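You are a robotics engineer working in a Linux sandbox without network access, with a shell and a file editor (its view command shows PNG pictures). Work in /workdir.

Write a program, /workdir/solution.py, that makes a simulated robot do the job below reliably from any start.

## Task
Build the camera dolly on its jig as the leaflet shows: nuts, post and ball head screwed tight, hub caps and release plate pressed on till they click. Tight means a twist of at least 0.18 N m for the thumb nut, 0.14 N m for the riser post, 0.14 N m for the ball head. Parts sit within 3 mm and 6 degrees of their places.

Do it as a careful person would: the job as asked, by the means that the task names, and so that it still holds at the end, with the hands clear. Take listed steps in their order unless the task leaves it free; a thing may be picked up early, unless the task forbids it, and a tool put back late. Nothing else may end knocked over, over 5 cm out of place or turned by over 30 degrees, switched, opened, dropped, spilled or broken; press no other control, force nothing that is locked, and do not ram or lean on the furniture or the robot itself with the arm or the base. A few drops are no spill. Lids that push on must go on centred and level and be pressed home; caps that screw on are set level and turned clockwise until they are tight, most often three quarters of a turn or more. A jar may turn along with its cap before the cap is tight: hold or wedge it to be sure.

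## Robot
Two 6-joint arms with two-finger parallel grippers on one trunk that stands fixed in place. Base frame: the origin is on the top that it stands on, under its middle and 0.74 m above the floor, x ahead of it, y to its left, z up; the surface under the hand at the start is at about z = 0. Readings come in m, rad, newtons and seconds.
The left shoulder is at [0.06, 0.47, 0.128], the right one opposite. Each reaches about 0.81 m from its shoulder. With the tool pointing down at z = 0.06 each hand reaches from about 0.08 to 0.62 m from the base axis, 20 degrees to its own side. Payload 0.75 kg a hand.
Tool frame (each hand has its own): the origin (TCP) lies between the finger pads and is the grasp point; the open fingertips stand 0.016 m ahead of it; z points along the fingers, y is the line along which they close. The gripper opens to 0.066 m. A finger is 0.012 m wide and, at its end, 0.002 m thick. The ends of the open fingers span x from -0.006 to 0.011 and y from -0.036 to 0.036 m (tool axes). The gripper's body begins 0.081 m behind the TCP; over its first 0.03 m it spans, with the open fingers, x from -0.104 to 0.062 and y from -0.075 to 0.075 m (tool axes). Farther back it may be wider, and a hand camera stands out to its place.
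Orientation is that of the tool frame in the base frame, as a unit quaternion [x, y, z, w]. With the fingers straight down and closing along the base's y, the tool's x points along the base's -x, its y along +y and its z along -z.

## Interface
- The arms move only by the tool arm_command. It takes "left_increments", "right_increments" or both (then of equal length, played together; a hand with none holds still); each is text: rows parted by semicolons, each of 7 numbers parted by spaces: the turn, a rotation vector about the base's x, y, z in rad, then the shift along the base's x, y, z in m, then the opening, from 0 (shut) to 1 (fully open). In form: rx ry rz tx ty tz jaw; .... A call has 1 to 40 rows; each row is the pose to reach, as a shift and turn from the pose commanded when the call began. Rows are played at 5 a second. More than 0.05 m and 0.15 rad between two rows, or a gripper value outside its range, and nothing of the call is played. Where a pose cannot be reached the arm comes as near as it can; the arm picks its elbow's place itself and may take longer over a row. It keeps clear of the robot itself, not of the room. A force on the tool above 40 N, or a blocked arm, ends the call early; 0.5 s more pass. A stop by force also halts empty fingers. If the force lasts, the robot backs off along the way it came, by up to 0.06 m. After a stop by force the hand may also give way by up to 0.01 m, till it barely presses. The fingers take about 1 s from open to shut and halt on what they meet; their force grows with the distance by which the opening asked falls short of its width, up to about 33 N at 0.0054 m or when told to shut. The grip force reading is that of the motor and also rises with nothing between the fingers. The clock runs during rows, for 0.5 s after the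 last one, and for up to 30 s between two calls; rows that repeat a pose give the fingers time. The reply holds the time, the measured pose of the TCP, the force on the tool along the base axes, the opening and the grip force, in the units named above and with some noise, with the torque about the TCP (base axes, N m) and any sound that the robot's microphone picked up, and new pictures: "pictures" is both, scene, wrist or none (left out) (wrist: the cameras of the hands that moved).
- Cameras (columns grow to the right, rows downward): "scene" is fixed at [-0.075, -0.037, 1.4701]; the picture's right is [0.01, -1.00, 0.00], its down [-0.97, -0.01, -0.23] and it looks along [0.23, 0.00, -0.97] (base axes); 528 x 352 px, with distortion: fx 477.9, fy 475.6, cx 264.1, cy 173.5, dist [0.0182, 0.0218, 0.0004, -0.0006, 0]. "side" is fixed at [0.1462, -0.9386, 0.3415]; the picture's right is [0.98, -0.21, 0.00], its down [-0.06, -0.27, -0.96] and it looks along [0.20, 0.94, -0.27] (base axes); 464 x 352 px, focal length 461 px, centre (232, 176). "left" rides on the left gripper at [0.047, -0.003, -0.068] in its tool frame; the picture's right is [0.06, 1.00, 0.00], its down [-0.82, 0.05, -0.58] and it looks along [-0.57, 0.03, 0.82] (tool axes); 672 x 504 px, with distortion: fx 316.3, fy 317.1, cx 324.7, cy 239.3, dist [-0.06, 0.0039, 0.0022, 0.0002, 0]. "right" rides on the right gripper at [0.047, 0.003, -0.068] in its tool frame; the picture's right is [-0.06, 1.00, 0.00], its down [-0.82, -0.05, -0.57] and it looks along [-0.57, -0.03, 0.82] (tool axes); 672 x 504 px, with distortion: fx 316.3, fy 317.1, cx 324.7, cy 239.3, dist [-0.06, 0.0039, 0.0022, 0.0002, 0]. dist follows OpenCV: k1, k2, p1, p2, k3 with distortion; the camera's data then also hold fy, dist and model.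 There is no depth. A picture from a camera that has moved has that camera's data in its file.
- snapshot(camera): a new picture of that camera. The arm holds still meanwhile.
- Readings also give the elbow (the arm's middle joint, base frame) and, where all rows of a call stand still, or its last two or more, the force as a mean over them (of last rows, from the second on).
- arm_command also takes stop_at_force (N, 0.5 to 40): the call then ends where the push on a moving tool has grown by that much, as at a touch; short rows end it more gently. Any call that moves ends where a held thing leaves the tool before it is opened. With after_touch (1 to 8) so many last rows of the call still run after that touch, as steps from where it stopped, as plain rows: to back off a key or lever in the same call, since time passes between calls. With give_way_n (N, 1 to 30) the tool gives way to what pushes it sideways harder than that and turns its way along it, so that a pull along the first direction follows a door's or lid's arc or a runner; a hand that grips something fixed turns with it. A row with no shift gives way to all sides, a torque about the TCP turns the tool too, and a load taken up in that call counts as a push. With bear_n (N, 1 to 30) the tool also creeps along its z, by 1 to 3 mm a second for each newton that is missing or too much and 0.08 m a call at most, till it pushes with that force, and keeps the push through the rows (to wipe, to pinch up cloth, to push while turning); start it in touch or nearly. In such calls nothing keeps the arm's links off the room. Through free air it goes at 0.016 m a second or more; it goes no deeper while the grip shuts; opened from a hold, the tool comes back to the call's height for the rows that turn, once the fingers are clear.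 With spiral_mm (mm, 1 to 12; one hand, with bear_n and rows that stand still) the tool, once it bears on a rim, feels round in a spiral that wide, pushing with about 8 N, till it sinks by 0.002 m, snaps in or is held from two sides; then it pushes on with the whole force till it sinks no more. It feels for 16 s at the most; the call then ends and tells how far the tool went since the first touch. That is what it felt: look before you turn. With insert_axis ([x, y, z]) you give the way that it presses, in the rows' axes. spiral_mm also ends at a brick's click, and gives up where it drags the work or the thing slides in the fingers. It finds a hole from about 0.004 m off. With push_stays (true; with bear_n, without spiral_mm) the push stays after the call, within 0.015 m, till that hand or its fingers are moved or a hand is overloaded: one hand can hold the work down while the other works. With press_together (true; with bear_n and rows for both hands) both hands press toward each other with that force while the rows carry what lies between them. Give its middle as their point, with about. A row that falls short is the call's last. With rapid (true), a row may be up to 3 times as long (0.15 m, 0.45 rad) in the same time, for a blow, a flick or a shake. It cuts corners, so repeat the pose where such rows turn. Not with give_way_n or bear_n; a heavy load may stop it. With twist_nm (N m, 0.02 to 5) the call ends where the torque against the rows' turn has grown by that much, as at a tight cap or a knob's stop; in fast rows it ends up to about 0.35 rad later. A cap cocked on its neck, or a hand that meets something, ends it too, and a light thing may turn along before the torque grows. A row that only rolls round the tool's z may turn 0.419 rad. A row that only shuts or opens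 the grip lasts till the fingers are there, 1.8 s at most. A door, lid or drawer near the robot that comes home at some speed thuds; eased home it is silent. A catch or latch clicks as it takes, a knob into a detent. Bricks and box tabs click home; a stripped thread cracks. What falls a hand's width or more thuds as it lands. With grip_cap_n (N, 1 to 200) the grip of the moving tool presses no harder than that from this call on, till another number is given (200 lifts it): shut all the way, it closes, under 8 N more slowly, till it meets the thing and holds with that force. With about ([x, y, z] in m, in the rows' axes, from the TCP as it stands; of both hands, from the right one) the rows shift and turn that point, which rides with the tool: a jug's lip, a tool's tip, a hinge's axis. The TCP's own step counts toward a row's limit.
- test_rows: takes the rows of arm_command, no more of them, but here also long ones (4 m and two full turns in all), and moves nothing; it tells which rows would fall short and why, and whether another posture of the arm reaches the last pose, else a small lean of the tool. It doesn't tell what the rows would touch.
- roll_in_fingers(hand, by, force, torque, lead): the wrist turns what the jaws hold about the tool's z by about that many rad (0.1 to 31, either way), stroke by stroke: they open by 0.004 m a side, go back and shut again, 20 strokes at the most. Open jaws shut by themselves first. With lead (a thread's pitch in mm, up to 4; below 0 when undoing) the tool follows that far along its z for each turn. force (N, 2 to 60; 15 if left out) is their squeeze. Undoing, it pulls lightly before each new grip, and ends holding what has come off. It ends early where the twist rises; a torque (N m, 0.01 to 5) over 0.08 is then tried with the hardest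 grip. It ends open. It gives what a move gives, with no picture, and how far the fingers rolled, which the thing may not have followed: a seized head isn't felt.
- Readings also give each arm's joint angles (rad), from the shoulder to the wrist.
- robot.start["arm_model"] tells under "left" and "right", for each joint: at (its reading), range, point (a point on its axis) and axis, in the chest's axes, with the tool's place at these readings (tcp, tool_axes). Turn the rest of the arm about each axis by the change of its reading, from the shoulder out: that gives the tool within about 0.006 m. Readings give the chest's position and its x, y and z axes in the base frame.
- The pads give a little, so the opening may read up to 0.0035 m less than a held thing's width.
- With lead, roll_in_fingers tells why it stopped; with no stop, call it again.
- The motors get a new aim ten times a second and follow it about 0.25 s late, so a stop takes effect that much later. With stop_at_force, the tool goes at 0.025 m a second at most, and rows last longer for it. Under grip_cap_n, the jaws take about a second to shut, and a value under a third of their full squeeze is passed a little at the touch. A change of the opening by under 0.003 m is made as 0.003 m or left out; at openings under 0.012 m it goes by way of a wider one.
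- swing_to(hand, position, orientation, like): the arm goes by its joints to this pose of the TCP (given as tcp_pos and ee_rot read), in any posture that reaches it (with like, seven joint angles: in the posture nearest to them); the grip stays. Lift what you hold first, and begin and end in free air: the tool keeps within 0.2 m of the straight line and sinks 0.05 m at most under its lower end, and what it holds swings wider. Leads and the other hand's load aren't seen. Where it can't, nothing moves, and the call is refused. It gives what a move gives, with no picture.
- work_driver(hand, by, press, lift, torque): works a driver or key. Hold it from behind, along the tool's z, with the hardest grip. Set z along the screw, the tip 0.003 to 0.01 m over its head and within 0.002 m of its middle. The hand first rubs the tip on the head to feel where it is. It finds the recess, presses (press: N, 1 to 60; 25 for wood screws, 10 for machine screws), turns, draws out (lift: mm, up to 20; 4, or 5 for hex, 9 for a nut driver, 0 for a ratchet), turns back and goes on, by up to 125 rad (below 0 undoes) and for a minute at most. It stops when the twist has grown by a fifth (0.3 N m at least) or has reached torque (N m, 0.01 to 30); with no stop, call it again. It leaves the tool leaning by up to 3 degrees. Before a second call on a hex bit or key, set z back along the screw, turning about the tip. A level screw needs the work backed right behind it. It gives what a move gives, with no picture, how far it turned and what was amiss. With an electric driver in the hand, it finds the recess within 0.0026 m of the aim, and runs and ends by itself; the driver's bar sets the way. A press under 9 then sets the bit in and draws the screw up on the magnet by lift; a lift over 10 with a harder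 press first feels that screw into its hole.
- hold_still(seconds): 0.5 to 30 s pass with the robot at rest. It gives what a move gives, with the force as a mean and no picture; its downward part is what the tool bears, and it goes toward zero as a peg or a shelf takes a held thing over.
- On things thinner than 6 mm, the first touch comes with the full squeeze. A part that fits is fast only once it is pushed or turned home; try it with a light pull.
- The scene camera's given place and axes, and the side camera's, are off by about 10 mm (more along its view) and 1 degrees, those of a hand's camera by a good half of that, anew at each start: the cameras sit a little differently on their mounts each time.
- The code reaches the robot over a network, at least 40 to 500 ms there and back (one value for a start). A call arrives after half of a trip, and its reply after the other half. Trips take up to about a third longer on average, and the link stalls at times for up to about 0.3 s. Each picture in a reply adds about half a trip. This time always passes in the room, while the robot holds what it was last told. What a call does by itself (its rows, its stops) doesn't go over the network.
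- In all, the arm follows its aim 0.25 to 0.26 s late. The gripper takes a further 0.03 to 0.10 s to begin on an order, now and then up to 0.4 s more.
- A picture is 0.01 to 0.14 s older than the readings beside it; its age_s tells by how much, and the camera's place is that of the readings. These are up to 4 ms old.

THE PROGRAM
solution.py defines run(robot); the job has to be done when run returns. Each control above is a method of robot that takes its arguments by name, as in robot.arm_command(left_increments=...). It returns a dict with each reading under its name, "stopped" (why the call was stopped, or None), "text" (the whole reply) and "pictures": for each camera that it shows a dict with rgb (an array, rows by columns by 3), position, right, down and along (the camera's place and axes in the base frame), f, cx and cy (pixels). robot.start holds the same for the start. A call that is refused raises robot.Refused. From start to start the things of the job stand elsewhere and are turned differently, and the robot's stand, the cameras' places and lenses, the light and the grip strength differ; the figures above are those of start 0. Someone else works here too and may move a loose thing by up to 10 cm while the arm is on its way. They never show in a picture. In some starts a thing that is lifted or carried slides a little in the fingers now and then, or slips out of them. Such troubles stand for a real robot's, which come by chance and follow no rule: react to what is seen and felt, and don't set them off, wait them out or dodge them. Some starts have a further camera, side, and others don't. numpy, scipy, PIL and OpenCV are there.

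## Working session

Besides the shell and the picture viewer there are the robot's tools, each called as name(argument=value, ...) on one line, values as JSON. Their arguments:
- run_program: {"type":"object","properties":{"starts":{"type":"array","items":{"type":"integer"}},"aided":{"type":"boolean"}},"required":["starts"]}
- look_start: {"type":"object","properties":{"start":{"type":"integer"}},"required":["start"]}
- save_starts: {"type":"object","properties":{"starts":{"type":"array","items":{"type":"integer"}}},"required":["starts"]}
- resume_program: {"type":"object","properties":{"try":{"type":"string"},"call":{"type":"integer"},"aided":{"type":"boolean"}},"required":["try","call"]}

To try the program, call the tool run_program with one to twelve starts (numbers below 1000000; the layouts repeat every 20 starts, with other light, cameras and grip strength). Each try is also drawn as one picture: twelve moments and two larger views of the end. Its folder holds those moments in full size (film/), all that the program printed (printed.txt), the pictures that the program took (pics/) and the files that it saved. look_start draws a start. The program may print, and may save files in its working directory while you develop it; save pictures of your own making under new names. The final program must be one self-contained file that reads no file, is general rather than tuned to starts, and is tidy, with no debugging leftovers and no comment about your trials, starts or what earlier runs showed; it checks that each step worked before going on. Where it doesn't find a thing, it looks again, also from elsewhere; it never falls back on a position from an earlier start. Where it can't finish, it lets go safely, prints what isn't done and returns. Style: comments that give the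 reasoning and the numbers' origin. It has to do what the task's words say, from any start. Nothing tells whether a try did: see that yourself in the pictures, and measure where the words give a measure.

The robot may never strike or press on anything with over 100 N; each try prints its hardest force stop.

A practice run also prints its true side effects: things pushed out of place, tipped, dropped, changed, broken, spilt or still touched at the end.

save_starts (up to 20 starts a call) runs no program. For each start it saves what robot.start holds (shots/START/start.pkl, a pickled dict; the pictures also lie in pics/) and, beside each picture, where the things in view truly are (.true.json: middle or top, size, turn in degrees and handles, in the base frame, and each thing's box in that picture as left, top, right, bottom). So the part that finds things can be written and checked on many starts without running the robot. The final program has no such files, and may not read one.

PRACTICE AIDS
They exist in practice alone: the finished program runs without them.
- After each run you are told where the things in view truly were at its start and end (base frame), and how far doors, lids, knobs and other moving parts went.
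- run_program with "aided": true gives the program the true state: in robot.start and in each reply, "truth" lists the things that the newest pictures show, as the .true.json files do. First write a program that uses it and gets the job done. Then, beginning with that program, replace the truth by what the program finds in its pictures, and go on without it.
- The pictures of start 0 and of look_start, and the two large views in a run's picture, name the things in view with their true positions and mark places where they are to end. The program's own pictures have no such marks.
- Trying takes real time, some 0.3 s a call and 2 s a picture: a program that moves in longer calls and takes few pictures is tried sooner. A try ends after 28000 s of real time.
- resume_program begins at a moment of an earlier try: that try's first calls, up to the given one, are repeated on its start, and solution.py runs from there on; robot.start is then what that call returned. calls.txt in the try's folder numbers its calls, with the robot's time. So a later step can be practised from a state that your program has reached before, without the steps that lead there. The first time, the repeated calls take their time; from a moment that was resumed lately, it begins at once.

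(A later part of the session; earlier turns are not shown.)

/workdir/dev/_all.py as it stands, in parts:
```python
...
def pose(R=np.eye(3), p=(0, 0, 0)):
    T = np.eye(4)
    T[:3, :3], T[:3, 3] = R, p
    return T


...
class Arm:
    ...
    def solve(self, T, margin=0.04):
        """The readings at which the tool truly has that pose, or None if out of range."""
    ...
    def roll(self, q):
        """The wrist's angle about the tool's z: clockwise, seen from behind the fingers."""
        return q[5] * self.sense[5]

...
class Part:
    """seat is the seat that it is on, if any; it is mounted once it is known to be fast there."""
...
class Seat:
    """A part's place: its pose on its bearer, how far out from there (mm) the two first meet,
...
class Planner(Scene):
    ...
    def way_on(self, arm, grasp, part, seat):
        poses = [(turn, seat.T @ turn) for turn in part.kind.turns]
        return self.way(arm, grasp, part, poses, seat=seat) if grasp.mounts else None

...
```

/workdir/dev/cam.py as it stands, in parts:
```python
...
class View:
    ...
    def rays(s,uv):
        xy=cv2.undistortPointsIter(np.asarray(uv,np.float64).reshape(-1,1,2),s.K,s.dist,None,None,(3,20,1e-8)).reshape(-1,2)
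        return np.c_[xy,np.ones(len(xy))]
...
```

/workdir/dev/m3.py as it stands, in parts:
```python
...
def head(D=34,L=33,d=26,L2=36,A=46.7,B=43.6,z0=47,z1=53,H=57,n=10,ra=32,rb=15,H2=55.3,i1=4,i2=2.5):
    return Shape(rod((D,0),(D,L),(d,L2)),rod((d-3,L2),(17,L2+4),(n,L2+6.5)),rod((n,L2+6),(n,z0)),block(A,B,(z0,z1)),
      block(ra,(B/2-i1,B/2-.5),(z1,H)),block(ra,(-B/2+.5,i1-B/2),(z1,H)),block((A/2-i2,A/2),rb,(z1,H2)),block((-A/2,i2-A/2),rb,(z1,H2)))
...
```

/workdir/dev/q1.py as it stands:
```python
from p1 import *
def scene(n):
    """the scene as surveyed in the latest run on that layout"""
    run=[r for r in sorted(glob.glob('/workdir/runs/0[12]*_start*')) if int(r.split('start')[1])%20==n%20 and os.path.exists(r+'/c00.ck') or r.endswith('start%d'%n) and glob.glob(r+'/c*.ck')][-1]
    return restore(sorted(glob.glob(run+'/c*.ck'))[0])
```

```bash
cd /workdir/dev; cat > y5.py <<'E'
from q1 import *
seen=set()
for n in range(20):
    s=scene(n); key=tuple(np.round(s.arms[0].base[:2,3]/0.05))
    if key in seen: continue
    seen.add(key); s.parts=[]
    post=Part(POSTS,pose(p=EZ*DECK_Z)); s.parts.append(post); out=[]
    seat=Seat(HEADS,post,pose(rot(EZ*87*DEG),EZ*36*MM),8,4.8); head=Part(HEADS,np.eye(4))
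    for a in s.arms:
        for g in HEADS.grasps:
            if g.mounts:
                w=s.way_on(a,g,head,seat); out.append('%s %s'%(a.name[0],'none' if w is None else '%.1f roll %.2f'%(w.cost,a.roll(a.solve(w.tool)))))
    head.T=seat.T@pose(rot(EZ*3*DEG)); s.parts.append(head); seat=Seat(PLATES,head,pose(p=EZ*52.5*MM),5.5,4.5)
    for a in s.arms:
        w=s.way_on(a,PLATES.grasps[0],Part(PLATES,np.eye(4)),seat); out.append('P%s %s'%(a.name[0],'none' if w is None else '%.1f'%w.cost))
    print(n,key,' | '.join(out))
E
python3 y5.py 2>&1 | sed 's/np.float64//g'
```

```text
0 ((-7.0), (-1.0)) l 0.5 roll -2.54 | l 1.1 roll -0.96 | r 2.5 roll -0.46 | r 1.9 roll -2.03 | Pl 0.1 | Pr 1.8
1 ((-6.0), (-0.0)) l 0.6 roll -2.57 | l 1.1 roll -1.00 | r 2.3 roll -0.45 | r 1.7 roll -2.02 | Pl 0.1 | Pr 1.5
2 ((-7.0), (0.0)) l none | l none | r 1.3 roll -0.55 | r 0.7 roll -2.12 | Pl none | Pr 0.1
4 ((-6.0), (1.0)) l 2.1 roll -2.63 | l 2.5 roll -1.06 | r 1.3 roll -0.49 | r 0.7 roll -2.06 | Pl 1.9 | Pr 0.1
5 ((-6.0), (2.0)) l none | l none | r 1.3 roll -0.53 | r 0.7 roll -2.10 | Pl none | Pr 0.1
7 ((-7.0), (-2.0)) l 0.6 roll -2.56 | l 1.1 roll -0.99 | r none | r none | Pl 0.1 | Pr none
9 ((-8.0), (-2.0)) l 0.5 roll -2.43 | l 1.2 roll -0.86 | r none | r none | Pl 0.1 | Pr none
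11 ((-6.0), (-1.0)) l 0.5 roll -2.52 | l 1.1 roll -0.95 | r none | r none | Pl 0.1 | Pr none
13 ((-7.0), (1.0)) l none | l none | r 1.4 roll -0.56 | r 0.8 roll -2.13 | Pl none | Pr 0.4
Traceback (most recent call last):
  File "/workdir/dev/y5.py", line 4, in <module>
    s=scene(n); key=tuple(np.round(s.arms[0].base[:2,3]/0.05))
  File "/workdir/dev/q1.py", line 4, in scene
    run=[r for r in sorted(glob.glob('/workdir/runs/0[12]*_start*')) if int(r.split('start')[1])%20==n%20 and os.path.exists(r+'/c00.ck') or r.endswith('start%d'%n) and glob.glob(r+'/c*.ck')][-1]
        ~~~~~~~~~~~~~~~~~~~~~~~~~~~~~~~~~~~~~~~~~~~~~~~~~~~~~~~~~~~~~~~~~~~~~~~~~~~~~~~~~~~~~~~~~~~~~~~~~~~~~~~~~~~~~~~~~~~~~~~~~~~~~~~~~~~~~~~~~~~~~~~~~~~~~~~~~~~~~~~~~~~~~~~~~~~~~~~~~~~~~~~^^^^
IndexError: list index out of range
```

run_program(starts=[56,59,50,48,43,44,1,17,29,31,37,22], aided=true)

```text
start 56: the program ran to its end; ended at 1478 s after 678 calls; force stops 0; side effects: none; picture: runs/023_start56/film.png
truly, at the start (base frame, m): dolly axle middle [0.508, 0.11, 0.019], turned 83.0 degrees; skate wheel middle [0.37, 0.225, 0.037], turned 0.0 degrees; skate wheel middle [0.37, -0.075, 0.037], turned 0.0 degrees; dolly axle middle [0.411, -0.301, 0.019], turned 86.0 degrees; skate wheel middle [0.37, 0.295, 0.037], turned 0.0 degrees; skate wheel middle [0.37, -0.145, 0.037], turned 0.0 degrees; thumb nut middle [0.241, 0.262, 0.018], turned 129.0 degrees; hub cap middle [0.285, 0.225, 0.019], turned 19.0 degrees; hub cap middle [0.285, -0.075, 0.019], turned 19.0 degrees; thumb nut middle [0.352, -0.244, 0.018], turned -22.0 degrees; hub cap middle [0.285, 0.295, 0.019], turned 19.0 degrees; hub cap middle [0.285, -0.145, 0.019], turned 19.0 degrees; riser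 post middle [0.42, 0.384, 0.024], turned 144.0 degrees; ball head middle [0.549, -0.192, 0.02], turned 28.0 degrees; release plate middle [0.227, -0.103, 0.018], turned 173.0 degrees; dolly deck middle [0.365, 0.075, 0.051], turned -90.0 degrees
truly, at the end (base frame, m): dolly axle middle [0.433, 0.076, 0.05], turned 90.0 degrees; skate wheel middle [0.433, 0.122, 0.049], turned 0.0 degrees; skate wheel middle [0.297, 0.028, 0.049], turned 180.0 degrees; dolly axle middle [0.297, 0.075, 0.05], turned 90.0 degrees; skate wheel middle [0.297, 0.121, 0.049], turned 180.0 degrees; skate wheel middle [0.433, 0.03, 0.05], turned 180.0 degrees; thumb nut middle [0.433, 0.075, 0.065], turned -104.0 degrees; hub cap middle [0.433, 0.142, 0.05], turned 178.0 degrees; hub cap middle [0.433, 0.009, 0.05], turned 168.0 degrees; thumb nut middle [0.297, 0.075, 0.065], turned 94.0 degrees; hub cap middle [0.297, 0.141, 0.05], turned 171.0 degrees; hub cap middle [0.297, 0.008, 0.05], turned 178.0 degrees; riser post middle [0.365, 0.075, 0.067], turned -137.0 degrees; ball head middle [0.365, 0.075, 0.11], turned -92.0 degrees; release plate middle [0.365, 0.075, 0.142], turned -93.0 degrees; white plug middle [0.369, -0.405, 0.006], turned -179.0 degrees
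hub cap: the hub cap does not go on
mounted 15 t 1478 calls 679 cpu 74

start 59: the program ran to its end; ended at 1884 s after 815 calls; force stops 0; side effects: none; picture: runs/023_start59/film.png
truly, at the start (base frame, m): dolly axle middle [0.419, -0.108, 0.019], turned 23.0 degrees; skate wheel middle [0.32, 0.175, 0.037], turned 0.0 degrees; skate wheel middle [0.32, -0.125, 0.037], turned 0.0 degrees; dolly axle middle [0.499, -0.23, 0.011], turned -168.0 degrees; skate wheel middle [0.32, 0.245, 0.037], turned 0.0 degrees; skate wheel middle [0.32, -0.195, 0.037], turned 0.0 degrees; thumb nut middle [0.174, 0.272, 0.018], turned -143.0 degrees; hub cap middle [0.235, 0.175, 0.019], turned 19.0 degrees; hub cap middle [0.235, -0.125, 0.019], turned 19.0 degrees; thumb nut middle [0.429, -0.389, 0.009], turned 129.0 degrees; hub cap middle [0.235, 0.245, 0.019], turned 19.0 degrees; hub cap middle [0.235, -0.195, 0.019], turned 19.0 degrees; riser post middle [0.349, 0.423, 0.023], turned -111.0 degrees; ball head middle [0.387, -0.246, 0.031], turned 119.0 degrees; release plate middle [0.167, -0.288, 0.018], turned 49.0 degrees; dolly deck middle [0.315, 0.025, 0.051], turned -90.0 degrees
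truly, at the end (base frame, m): dolly axle middle [0.247, 0.026, 0.05], turned 90.0 degrees; skate wheel middle [0.382, 0.071, 0.05], turned 1.0 degrees; skate wheel middle [0.383, -0.021, 0.049], turned -179.0 degrees; dolly axle middle [0.383, 0.025, 0.05], turned -89.0 degrees; skate wheel middle [0.247, 0.072, 0.049], turned 180.0 degrees; skate wheel middle [0.247, -0.02, 0.049], turned 0.0 degrees; thumb nut middle [0.383, 0.026, 0.065], turned -18.0 degrees; hub cap middle [0.382, 0.091, 0.05], turned -180.0 degrees; hub cap middle [0.247, -0.041, 0.05], turned 11.0 degrees; thumb nut middle [0.247, 0.026, 0.065], turned 64.0 degrees; hub cap middle [0.247, 0.092, 0.05], turned 178.0 degrees; hub cap middle [0.384, -0.042, 0.05], turned 170.0 degrees; riser post middle [0.315, 0.026, 0.067], turned 132.0 degrees; ball head middle [0.315, 0.026, 0.11], turned -88.0 degrees; release plate middle [0.315, 0.026, 0.142], turned 92.0 degrees; red plug middle [0.311, 0.495, 0.007], turned -2.0 degrees
hub cap: the hub cap does not go on
ball head: the ball head does not go on
ball head: the ball head does not go on
ball head: the ball head does not go on
release plate: the release plate is not home
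mounted 15 t 1884 calls 816 cpu 83

start 50: the program ran to its end; ended at 1383 s after 676 calls; force stops 1, the hardest at 40 N; side effects: none; picture: runs/023_start50/film.png
truly, at the start (base frame, m): dolly axle middle [0.307, 0.104, 0.019], turned 160.0 degrees; skate wheel middle [0.32, 0.175, 0.037], turned 0.0 degrees; skate wheel middle [0.32, -0.125, 0.037], turned 0.0 degrees; dolly axle middle [0.423, -0.26, 0.019], turned 179.0 degrees; skate wheel middle [0.32, 0.245, 0.037], turned 0.0 degrees; skate wheel middle [0.32, -0.195, 0.037], turned 0.0 degrees; thumb nut middle [0.436, 0.417, 0.018], turned -142.0 degrees; hub cap middle [0.235, 0.175, 0.019], turned 19.0 degrees; hub cap middle [0.235, -0.125, 0.019], turned 19.0 degrees; thumb nut middle [0.342, -0.408, 0.007], turned -5.0 degrees; hub cap middle [0.235, 0.245, 0.019], turned 19.0 degrees; hub cap middle [0.235, -0.195, 0.019], turned 19.0 degrees; riser post middle [0.31, 0.415, 0.024], turned -132.0 degrees; ball head middle [0.446, -0.35, 0.031], turned 39.0 degrees; release plate middle [0.166, -0.271, 0.017], turned 124.0 degrees; dolly deck middle [0.315, 0.025, 0.051], turned -90.0 degrees
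truly, at the end (base frame, m): dolly axle middle [0.383, 0.025, 0.05], turned 89.0 degrees; skate wheel middle [0.384, 0.071, 0.049], turned -1.0 degrees; skate wheel middle [0.382, -0.021, 0.05], turned 179.0 degrees; dolly axle middle [0.247, 0.026, 0.05], turned -91.0 degrees; skate wheel middle [0.248, 0.072, 0.049], turned 179.0 degrees; skate wheel middle [0.246, -0.02, 0.05], turned -1.0 degrees; thumb nut middle [0.383, 0.024, 0.065], turned -52.0 degrees; hub cap middle [0.385, 0.091, 0.05], turned 0.0 degrees; hub cap middle [0.382, -0.042, 0.05], turned 1.0 degrees; thumb nut middle [0.247, 0.026, 0.065], turned 113.0 degrees; hub cap middle [0.249, 0.093, 0.05], turned 1.0 degrees; hub cap middle [0.245, -0.04, 0.05], turned 1.0 degrees; riser post middle [0.315, 0.025, 0.067], turned 136.0 degrees; ball head middle [0.315, 0.025, 0.11], turned -89.0 degrees; release plate middle [0.315, 0.025, 0.142], turned -89.0 degrees; red plug middle [0.311, 0.495, 0.007], turned -2.0 degrees
release plate: the release plate did not click
mounted 15 t 1383 calls 677 cpu 94

start 48: the program ran to its end; ended at 1370 s after 670 calls; force stops 0; side effects: none; picture: runs/023_start48/film.png
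truly, at the start (base frame, m): dolly axle middle [0.384, 0.155, 0.019], turned -83.0 degrees; skate wheel middle [0.32, 0.075, 0.037], turned 0.0 degrees; skate wheel middle [0.32, -0.225, 0.037], turned 0.0 degrees; dolly axle middle [0.497, -0.322, 0.011], turned -13.0 degrees; skate wheel middle [0.32, 0.145, 0.037], turned 0.0 degrees; skate wheel middle [0.32, -0.295, 0.037], turned 0.0 degrees; thumb nut middle [0.432, 0.268, 0.018], turned -73.0 degrees; hub cap middle [0.235, 0.075, 0.019], turned 19.0 degrees; hub cap middle [0.235, -0.225, 0.019], turned 19.0 degrees; thumb nut middle [0.3, -0.402, 0.018], turned -38.0 degrees; hub cap middle [0.235, 0.145, 0.019], turned 19.0 degrees; hub cap middle [0.235, -0.295, 0.019], turned 19.0 degrees; riser post middle [0.239, 0.254, 0.024], turned -27.0 degrees; ball head middle [0.394, -0.413, 0.031], turned -112.0 degrees; release plate middle [0.243, -0.355, 0.018], turned -109.0 degrees; dolly deck middle [0.315, -0.075, 0.051], turned -90.0 degrees
truly, at the end (base frame, m): dolly axle middle [0.247, -0.075, 0.05], turned -90.0 degrees; skate wheel middle [0.247, -0.029, 0.049], turned 180.0 degrees; skate wheel middle [0.382, -0.124, 0.049], turned 180.0 degrees; dolly axle middle [0.382, -0.076, 0.05], turned 90.0 degrees; skate wheel middle [0.383, -0.03, 0.049], turned 0.0 degrees; skate wheel middle [0.247, -0.121, 0.05], turned 0.0 degrees; thumb nut middle [0.247, -0.075, 0.065], turned 8.0 degrees; hub cap middle [0.383, -0.01, 0.05], turned 152.0 degrees; hub cap middle [0.247, -0.142, 0.05], turned 6.0 degrees; thumb nut middle [0.383, -0.076, 0.065], turned 132.0 degrees; hub cap middle [0.247, -0.009, 0.05], turned 3.0 degrees; hub cap middle [0.382, -0.143, 0.05], turned 177.0 degrees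; riser post middle [0.315, -0.075, 0.067], turned 87.0 degrees; ball head middle [0.315, -0.075, 0.11], turned -90.0 degrees; release plate middle [0.315, -0.075, 0.142], turned -89.0 degrees; red plug middle [0.311, 0.396, 0.007], turned 1.0 degrees
riser post: the left arm was stopped: stopped in row 8 (left hand): the held thing left the tool; the commanded pose is now the measured one
riser post: the riser post is not where it was
mounted 15 t 1370 calls 671 cpu 93

start 43: the program ran to its end; ended at 1415 s after 670 calls; force stops 0; side effects: none; picture: runs/023_start43/film.png
truly, at the start (base frame, m): dolly axle middle [0.464, 0.234, 0.018], turned -155.0 degrees; skate wheel middle [0.32, 0.125, 0.037], turned 0.0 degrees; skate wheel middle [0.32, -0.175, 0.037], turned 0.0 degrees; dolly axle middle [0.375, -0.416, 0.019], turned -81.0 degrees; skate wheel middle [0.32, 0.195, 0.037], turned 0.0 degrees; skate wheel middle [0.32, -0.245, 0.037], turned 0.0 degrees; thumb nut middle [0.274, 0.255, 0.018], turned 99.0 degrees; hub cap middle [0.235, 0.125, 0.019], turned 19.0 degrees; hub cap middle [0.235, -0.175, 0.019], turned 19.0 degrees; thumb nut middle [0.431, -0.433, 0.012], turned 2.0 degrees; hub cap middle [0.235, 0.195, 0.019], turned 19.0 degrees; hub cap middle [0.235, -0.245, 0.019], turned 19.0 degrees; riser post middle [0.249, 0.325, 0.024], turned -156.0 degrees; ball head middle [0.504, -0.285, 0.02], turned -108.0 degrees; release plate middle [0.241, -0.298, 0.018], turned 100.0 degrees; dolly deck middle [0.315, -0.025, 0.051], turned -90.0 degrees
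truly, at the end (base frame, m): dolly axle middle [0.247, -0.025, 0.05], turned 90.0 degrees; skate wheel middle [0.383, 0.022, 0.049], turned -1.0 degrees; skate wheel middle [0.382, -0.072, 0.05], turned 179.0 degrees; dolly axle middle [0.382, -0.026, 0.05], turned 89.0 degrees; skate wheel middle [0.247, 0.021, 0.05], turned 0.0 degrees; skate wheel middle [0.247, -0.071, 0.049], turned 180.0 degrees; thumb nut middle [0.383, -0.026, 0.065], turned -132.0 degrees; hub cap middle [0.383, 0.041, 0.05], turned 2.0 degrees; hub cap middle [0.382, -0.092, 0.05], turned 1.0 degrees; thumb nut middle [0.247, -0.025, 0.065], turned 96.0 degrees; hub cap middle [0.248, 0.041, 0.05], turned 2.0 degrees; hub cap middle [0.247, -0.092, 0.05], turned 1.0 degrees; riser post middle [0.315, -0.025, 0.067], turned -66.0 degrees; ball head middle [0.315, -0.025, 0.11], turned -91.0 degrees; release plate middle [0.315, -0.025, 0.142], turned 89.0 degrees; white plug middle [0.319, -0.505, 0.006], turned -179.0 degrees
wheel: the right arm was stopped: stopped in row 1 (right hand): the held thing left the tool; the commanded pose is now the measured one
hub cap: the hub cap does not go on
mounted 15 t 1415 calls 671 cpu 89

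start 44: the program ran to its end; ended at 1242 s after 632 calls; force stops 0; side effects: none; picture: runs/023_start44/film.png
truly, at the start (base frame, m): dolly axle middle [0.423, 0.09, 0.019], turned 60.0 degrees; skate wheel middle [0.32, 0.125, 0.037], turned 0.0 degrees; skate wheel middle [0.32, -0.175, 0.037], turned 0.0 degrees; dolly axle middle [0.415, -0.215, 0.019], turned -90.0 degrees; skate wheel middle [0.32, 0.195, 0.037], turned 0.0 degrees; skate wheel middle [0.32, -0.245, 0.037], turned 0.0 degrees; thumb nut middle [0.251, 0.325, 0.018], turned 38.0 degrees; hub cap middle [0.235, 0.125, 0.019], turned 19.0 degrees; hub cap middle [0.235, -0.175, 0.019], turned 19.0 degrees; thumb nut middle [0.292, -0.308, 0.018], turned 103.0 degrees; hub cap middle [0.235, 0.195, 0.019], turned 19.0 degrees; hub cap middle [0.235, -0.245, 0.019], turned 19.0 degrees; riser post middle [0.185, 0.181, 0.024], turned 5.0 degrees; ball head middle [0.487, -0.293, 0.024], turned -126.0 degrees; release plate middle [0.19, -0.398, 0.018], turned -104.0 degrees; dolly deck middle [0.315, -0.025, 0.051], turned -90.0 degrees
truly, at the end (base frame, m): dolly axle middle [0.247, -0.024, 0.05], turned 89.0 degrees; skate wheel middle [0.384, 0.021, 0.049], turned -1.0 degrees; skate wheel middle [0.382, -0.072, 0.05], turned 179.0 degrees; dolly axle middle [0.383, -0.026, 0.05], turned -91.0 degrees; skate wheel middle [0.248, 0.022, 0.049], turned 179.0 degrees; skate wheel middle [0.246, -0.07, 0.05], turned -1.0 degrees; thumb nut middle [0.247, -0.024, 0.065], turned 138.0 degrees; hub cap middle [0.385, 0.04, 0.05], turned 175.0 degrees; hub cap middle [0.246, -0.09, 0.05], turned 74.0 degrees; thumb nut middle [0.383, -0.026, 0.065], turned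 -105.0 degrees; hub cap middle [0.248, 0.043, 0.05], turned 0.0 degrees; hub cap middle [0.381, -0.093, 0.05], turned 0.0 degrees; riser post middle [0.315, -0.025, 0.067], turned 110.0 degrees; ball head middle [0.315, -0.025, 0.11], turned -91.0 degrees; release plate middle [0.315, -0.025, 0.142], turned 89.0 degrees; white plug middle [0.319, -0.505, 0.006], turned -179.0 degrees
mounted 15 t 1242 calls 633 cpu 74

start 1: the program ran to its end; ended at 1436 s after 696 calls; force stops 0; side effects: none; picture: runs/023_start1/film.png
truly, at the start (base frame, m): dolly axle middle [0.452, 0.173, 0.019], turned -108.0 degrees; skate wheel middle [0.32, 0.175, 0.037], turned 0.0 degrees; skate wheel middle [0.32, -0.125, 0.037], turned 0.0 degrees; dolly axle middle [0.474, -0.298, 0.015], turned 113.0 degrees; skate wheel middle [0.32, 0.245, 0.037], turned 0.0 degrees; skate wheel middle [0.32, -0.195, 0.037], turned 0.0 degrees; thumb nut middle [0.185, 0.282, 0.018], turned -119.0 degrees; hub cap middle [0.235, 0.175, 0.019], turned 19.0 degrees; hub cap middle [0.235, -0.125, 0.019], turned 19.0 degrees; thumb nut middle [0.306, -0.325, 0.018], turned -122.0 degrees; hub cap middle [0.235, 0.245, 0.019], turned 19.0 degrees; hub cap middle [0.235, -0.195, 0.019], turned 19.0 degrees; riser post middle [0.274, 0.304, 0.024], turned -79.0 degrees; ball head middle [0.372, -0.371, 0.029], turned 167.0 degrees; release plate middle [0.143, -0.078, 0.007], turned -139.0 degrees; dolly deck middle [0.315, 0.025, 0.051], turned -90.0 degrees
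truly, at the end (base frame, m): dolly axle middle [0.383, 0.025, 0.05], turned -91.0 degrees; skate wheel middle [0.384, 0.071, 0.049], turned 179.0 degrees; skate wheel middle [0.383, -0.021, 0.05], turned 179.0 degrees; dolly axle middle [0.247, 0.026, 0.05], turned -91.0 degrees; skate wheel middle [0.248, 0.072, 0.049], turned 179.0 degrees; skate wheel middle [0.247, -0.02, 0.049], turned 179.0 degrees; thumb nut middle [0.383, 0.024, 0.065], turned 20.0 degrees; hub cap middle [0.384, 0.091, 0.05], turned 26.0 degrees; hub cap middle [0.382, -0.042, 0.05], turned 154.0 degrees; thumb nut middle [0.247, 0.026, 0.065], turned 46.0 degrees; hub cap middle [0.248, 0.092, 0.05], turned 2.0 degrees; hub cap middle [0.246, -0.041, 0.05], turned 3.0 degrees; riser post middle [0.315, 0.025, 0.067], turned -158.0 degrees; ball head middle [0.315, 0.025, 0.11], turned -89.0 degrees; release plate middle [0.315, 0.025, 0.142], turned 91.0 degrees; red plug middle [0.311, 0.495, 0.007], turned -2.0 degrees
ball head: the ball head does not go on
release plate: there is no clear way
release plate: there is no clear way
release plate: there is no clear way
mounted 15 t 1436 calls 697 cpu 84

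start 17: the program ran to its end; ended at 1240 s after 635 calls; force stops 0; side effects: none; picture: runs/023_start17/film.png
truly, at the start (base frame, m): dolly axle middle [0.433, 0.152, 0.019], turned -153.0 degrees; skate wheel middle [0.32, 0.075, 0.037], turned 0.0 degrees; skate wheel middle [0.32, -0.225, 0.037], turned 0.0 degrees; dolly axle middle [0.486, -0.443, 0.008], turned -79.0 degrees; skate wheel middle [0.32, 0.145, 0.037], turned 0.0 degrees; skate wheel middle [0.32, -0.295, 0.037], turned 0.0 degrees; thumb nut middle [0.469, 0.219, 0.012], turned 172.0 degrees; hub cap middle [0.235, 0.075, 0.019], turned 19.0 degrees; hub cap middle [0.235, -0.225, 0.019], turned 19.0 degrees; thumb nut middle [0.334, -0.333, 0.018], turned -177.0 degrees; hub cap middle [0.235, 0.145, 0.019], turned 19.0 degrees; hub cap middle [0.235, -0.295, 0.019], turned 19.0 degrees; riser post middle [0.385, 0.272, 0.024], turned 28.0 degrees; ball head middle [0.363, -0.411, 0.031], turned 25.0 degrees; release plate middle [0.167, -0.263, 0.017], turned 158.0 degrees; dolly deck middle [0.315, -0.075, 0.051], turned -90.0 degrees
truly, at the end (base frame, m): dolly axle middle [0.247, -0.076, 0.05], turned 89.0 degrees; skate wheel middle [0.247, -0.03, 0.049], turned -1.0 degrees; skate wheel middle [0.383, -0.123, 0.05], turned 180.0 degrees; dolly axle middle [0.383, -0.077, 0.05], turned 90.0 degrees; skate wheel middle [0.383, -0.031, 0.049], turned 0.0 degrees; skate wheel middle [0.246, -0.122, 0.049], turned 179.0 degrees; thumb nut middle [0.247, -0.076, 0.065], turned -107.0 degrees; hub cap middle [0.247, -0.01, 0.05], turned 3.0 degrees; hub cap middle [0.246, -0.143, 0.05], turned 160.0 degrees; thumb nut middle [0.383, -0.076, 0.065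], turned -94.0 degrees; hub cap middle [0.383, -0.01, 0.05], turned 164.0 degrees; hub cap middle [0.383, -0.143, 0.05], turned 3.0 degrees; riser post middle [0.315, -0.076, 0.067], turned -66.0 degrees; ball head middle [0.315, -0.076, 0.11], turned -90.0 degrees; release plate middle [0.315, -0.076, 0.142], turned 90.0 degrees; white plug middle [0.319, -0.555, 0.006], turned -179.0 degrees
release plate: the release plate is not where it was
mounted 15 t 1240 calls 636 cpu 79

start 29: the program ran to its end; ended at 1468 s after 673 calls; force stops 0; side effects: none; picture: runs/023_start29/film.png
truly, at the start (base frame, m): dolly axle middle [0.487, 0.32, 0.019], turned -124.0 degrees; skate wheel middle [0.37, 0.225, 0.037], turned 0.0 degrees; skate wheel middle [0.37, -0.075, 0.037], turned 0.0 degrees; dolly axle middle [0.44, -0.189, 0.019], turned 173.0 degrees; skate wheel middle [0.37, 0.295, 0.037], turned 0.0 degrees; skate wheel middle [0.37, -0.145, 0.037], turned 0.0 degrees; thumb nut middle [0.399, 0.427, 0.018], turned 143.0 degrees; hub cap middle [0.285, 0.225, 0.019], turned 19.0 degrees; hub cap middle [0.285, -0.075, 0.019], turned 19.0 degrees; thumb nut middle [0.397, -0.309, 0.018], turned 56.0 degrees; hub cap middle [0.285, 0.295, 0.019], turned 19.0 degrees; hub cap middle [0.285, -0.145, 0.019], turned 19.0 degrees; riser post middle [0.27, 0.356, 0.024], turned 147.0 degrees; ball head middle [0.491, -0.275, 0.031], turned 113.0 degrees; release plate middle [0.191, -0.055, 0.007], turned -156.0 degrees; dolly deck middle [0.365, 0.075, 0.051], turned -90.0 degrees
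truly, at the end (base frame, m): dolly axle middle [0.433, 0.075, 0.05], turned 90.0 degrees; skate wheel middle [0.433, 0.121, 0.049], turned 0.0 degrees; skate wheel middle [0.297, 0.028, 0.049], turned 180.0 degrees; dolly axle middle [0.297, 0.076, 0.05], turned -90.0 degrees; skate wheel middle [0.297, 0.122, 0.05], turned 0.0 degrees; skate wheel middle [0.433, 0.029, 0.049], turned 0.0 degrees; thumb nut middle [0.433, 0.075, 0.065], turned -134.0 degrees; hub cap middle [0.297, 0.142, 0.05], turned 1.0 degrees; hub cap middle [0.433, 0.008, 0.05], turned 178.0 degrees; thumb nut middle [0.297, 0.076, 0.065], turned -127.0 degrees; hub cap middle [0.433, 0.141, 0.05], turned 50.0 degrees; hub cap middle [0.297, 0.009, 0.05], turned 178.0 degrees; riser post middle [0.365, 0.076, 0.067], turned -141.0 degrees; ball head middle [0.365, 0.076, 0.11], turned -89.0 degrees; release plate middle [0.365, 0.076, 0.142], turned -90.0 degrees; white plug middle [0.369, -0.405, 0.006], turned -179.0 degrees
hub cap: the hub cap is not where it was
riser post: the left arm was stopped: stopped in row 4 (left hand): the held thing left the tool; the commanded pose is now the measured one
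mounted 15 t 1468 calls 674 cpu 101

start 31: the program ran to its end; ended at 1453 s after 662 calls; force stops 0; side effects: none; picture: runs/023_start31/film.png
truly, at the start (base frame, m): dolly axle middle [0.41, 0.191, 0.019], turned 66.0 degrees; skate wheel middle [0.32, 0.225, 0.037], turned 0.0 degrees; skate wheel middle [0.32, -0.075, 0.037], turned 0.0 degrees; dolly axle middle [0.497, -0.272, 0.011], turned 126.0 degrees; skate wheel middle [0.32, 0.295, 0.037], turned 0.0 degrees; skate wheel middle [0.32, -0.145, 0.037], turned 0.0 degrees; thumb nut middle [0.162, 0.285, 0.012], turned -137.0 degrees; hub cap middle [0.235, 0.225, 0.019], turned 19.0 degrees; hub cap middle [0.235, -0.075, 0.019], turned 19.0 degrees; thumb nut middle [0.346, -0.241, 0.018], turned -70.0 degrees; hub cap middle [0.235, 0.295, 0.019], turned 19.0 degrees; hub cap middle [0.235, -0.145, 0.019], turned 19.0 degrees; riser post middle [0.499, 0.381, 0.013], turned -6.0 degrees; ball head middle [0.402, -0.143, 0.031], turned 8.0 degrees; release plate middle [0.166, -0.285, 0.017], turned 61.0 degrees; dolly deck middle [0.315, 0.075, 0.051], turned -90.0 degrees
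truly, at the end (base frame, m): dolly axle middle [0.384, 0.075, 0.05], turned 89.0 degrees; skate wheel middle [0.384, 0.121, 0.049], turned -1.0 degrees; skate wheel middle [0.246, 0.031, 0.05], turned -1.0 degrees; dolly axle middle [0.247, 0.077, 0.05], turned -91.0 degrees; skate wheel middle [0.248, 0.123, 0.049], turned 179.0 degrees; skate wheel middle [0.383, 0.029, 0.049], turned -1.0 degrees; thumb nut middle [0.247, 0.076, 0.065], turned -96.0 degrees; hub cap middle [0.248, 0.144, 0.05], turned 0.0 degrees; hub cap middle [0.246, 0.011, 0.05], turned 5.0 degrees; thumb nut middle [0.383, 0.075, 0.065], turned 53.0 degrees; hub cap middle [0.384, 0.141, 0.05], turned 169.0 degrees; hub cap middle [0.383, 0.008, 0.05], turned 177.0 degrees; riser post middle [0.315, 0.075, 0.067], turned 7.0 degrees; ball head middle [0.315, 0.075, 0.11], turned -91.0 degrees; release plate middle [0.315, 0.075, 0.142], turned -91.0 degrees; white plug middle [0.319, -0.405, 0.006], turned -179.0 degrees
mounted 15 t 1453 calls 663 cpu 84

start 37: the program ran to its end; ended at 1358 s after 626 calls; force stops 0; side effects: none; picture: runs/023_start37/film.png
truly, at the start (base frame, m): dolly axle middle [0.433, 0.152, 0.019], turned -153.0 degrees; skate wheel middle [0.32, 0.075, 0.037], turned 0.0 degrees; skate wheel middle [0.32, -0.225, 0.037], turned 0.0 degrees; dolly axle middle [0.486, -0.443, 0.008], turned -79.0 degrees; skate wheel middle [0.32, 0.145, 0.037], turned 0.0 degrees; skate wheel middle [0.32, -0.295, 0.037], turned 0.0 degrees; thumb nut middle [0.469, 0.219, 0.012], turned 172.0 degrees; hub cap middle [0.235, 0.075, 0.019], turned 19.0 degrees; hub cap middle [0.235, -0.225, 0.019], turned 19.0 degrees; thumb nut middle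 [0.334, -0.333, 0.018], turned -177.0 degrees; hub cap middle [0.235, 0.145, 0.019], turned 19.0 degrees; hub cap middle [0.235, -0.295, 0.019], turned 19.0 degrees; riser post middle [0.384, 0.272, 0.024], turned 28.0 degrees; ball head middle [0.363, -0.411, 0.031], turned 25.0 degrees; release plate middle [0.167, -0.263, 0.017], turned 158.0 degrees; dolly deck middle [0.315, -0.075, 0.051], turned -90.0 degrees
truly, at the end (base frame, m): dolly axle middle [0.247, -0.075, 0.05], turned 89.0 degrees; skate wheel middle [0.248, -0.029, 0.049], turned -1.0 degrees; skate wheel middle [0.383, -0.122, 0.05], turned 180.0 degrees; dolly axle middle [0.383, -0.076, 0.05], turned 90.0 degrees; skate wheel middle [0.384, -0.03, 0.049], turned 0.0 degrees; skate wheel middle [0.246, -0.121, 0.05], turned -1.0 degrees; thumb nut middle [0.247, -0.075, 0.065], turned -88.0 degrees; hub cap middle [0.249, -0.008, 0.05], turned 0.0 degrees; hub cap middle [0.383, -0.143, 0.05], turned 1.0 degrees; thumb nut middle [0.383, -0.076, 0.065], turned -81.0 degrees; hub cap middle [0.384, -0.01, 0.05], turned 173.0 degrees; hub cap middle [0.246, -0.141, 0.05], turned 1.0 degrees; riser post middle [0.315, -0.075, 0.067], turned -83.0 degrees; ball head middle [0.315, -0.075, 0.11], turned -89.0 degrees; release plate middle [0.315, -0.075, 0.142], turned 91.0 degrees; white plug middle [0.319, -0.555, 0.006], turned -179.0 degrees
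mounted 15 t 1358 calls 627 cpu 76

start 22: the program ran to its end; ended at 1398 s after 663 calls; force stops 0; side effects: none; picture: runs/023_start22/film.png
truly, at the start (base frame, m): dolly axle middle [0.47, 0.094, 0.019], turned 27.0 degrees; skate wheel middle [0.37, 0.125, 0.037], turned 0.0 degrees; skate wheel middle [0.37, -0.175, 0.037], turned 0.0 degrees; dolly axle middle [0.465, -0.215, 0.019], turned -90.0 degrees; skate wheel middle [0.37, 0.195, 0.037], turned 0.0 degrees; skate wheel middle [0.37, -0.245, 0.037], turned 0.0 degrees; thumb nut middle [0.393, 0.39, 0.014], turned 5.0 degrees; hub cap middle [0.285, 0.125, 0.019], turned 19.0 degrees; hub cap middle [0.285, -0.175, 0.019], turned 19.0 degrees; thumb nut middle [0.388, -0.438, 0.014], turned 4.0 degrees; hub cap middle [0.285, 0.195, 0.019], turned 19.0 degrees; hub cap middle [0.285, -0.245, 0.019], turned 19.0 degrees; riser post middle [0.463, 0.34, 0.024], turned 59.0 degrees; ball head middle [0.524, -0.245, 0.025], turned -84.0 degrees; release plate middle [0.25, -0.107, 0.018], turned -137.0 degrees; dolly deck middle [0.365, -0.025, 0.051], turned -90.0 degrees
truly, at the end (base frame, m): dolly axle middle [0.297, -0.026, 0.05], turned -91.0 degrees; skate wheel middle [0.434, 0.021, 0.049], turned -1.0 degrees; skate wheel middle [0.432, -0.073, 0.05], turned 179.0 degrees; dolly axle middle [0.433, -0.027, 0.05], turned 89.0 degrees; skate wheel middle [0.297, 0.02, 0.049], turned 179.0 degrees; skate wheel middle [0.296, -0.072, 0.049], turned 179.0 degrees; thumb nut middle [0.297, -0.025, 0.065], turned -24.0 degrees; hub cap middle [0.434, 0.04, 0.05], turned 178.0 degrees; hub cap middle [0.432, -0.093, 0.05], turned 1.0 degrees; thumb nut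 middle [0.433, -0.026, 0.065], turned -56.0 degrees; hub cap middle [0.297, 0.041, 0.05], turned 2.0 degrees; hub cap middle [0.296, -0.092, 0.05], turned 175.0 degrees; riser post middle [0.365, -0.026, 0.067], turned -86.0 degrees; ball head middle [0.365, -0.026, 0.11], turned 88.0 degrees; release plate middle [0.365, -0.026, 0.142], turned -92.0 degrees; white plug middle [0.369, -0.505, 0.006], turned -179.0 degrees
mounted 15 t 1398 calls 664 cpu 79
```

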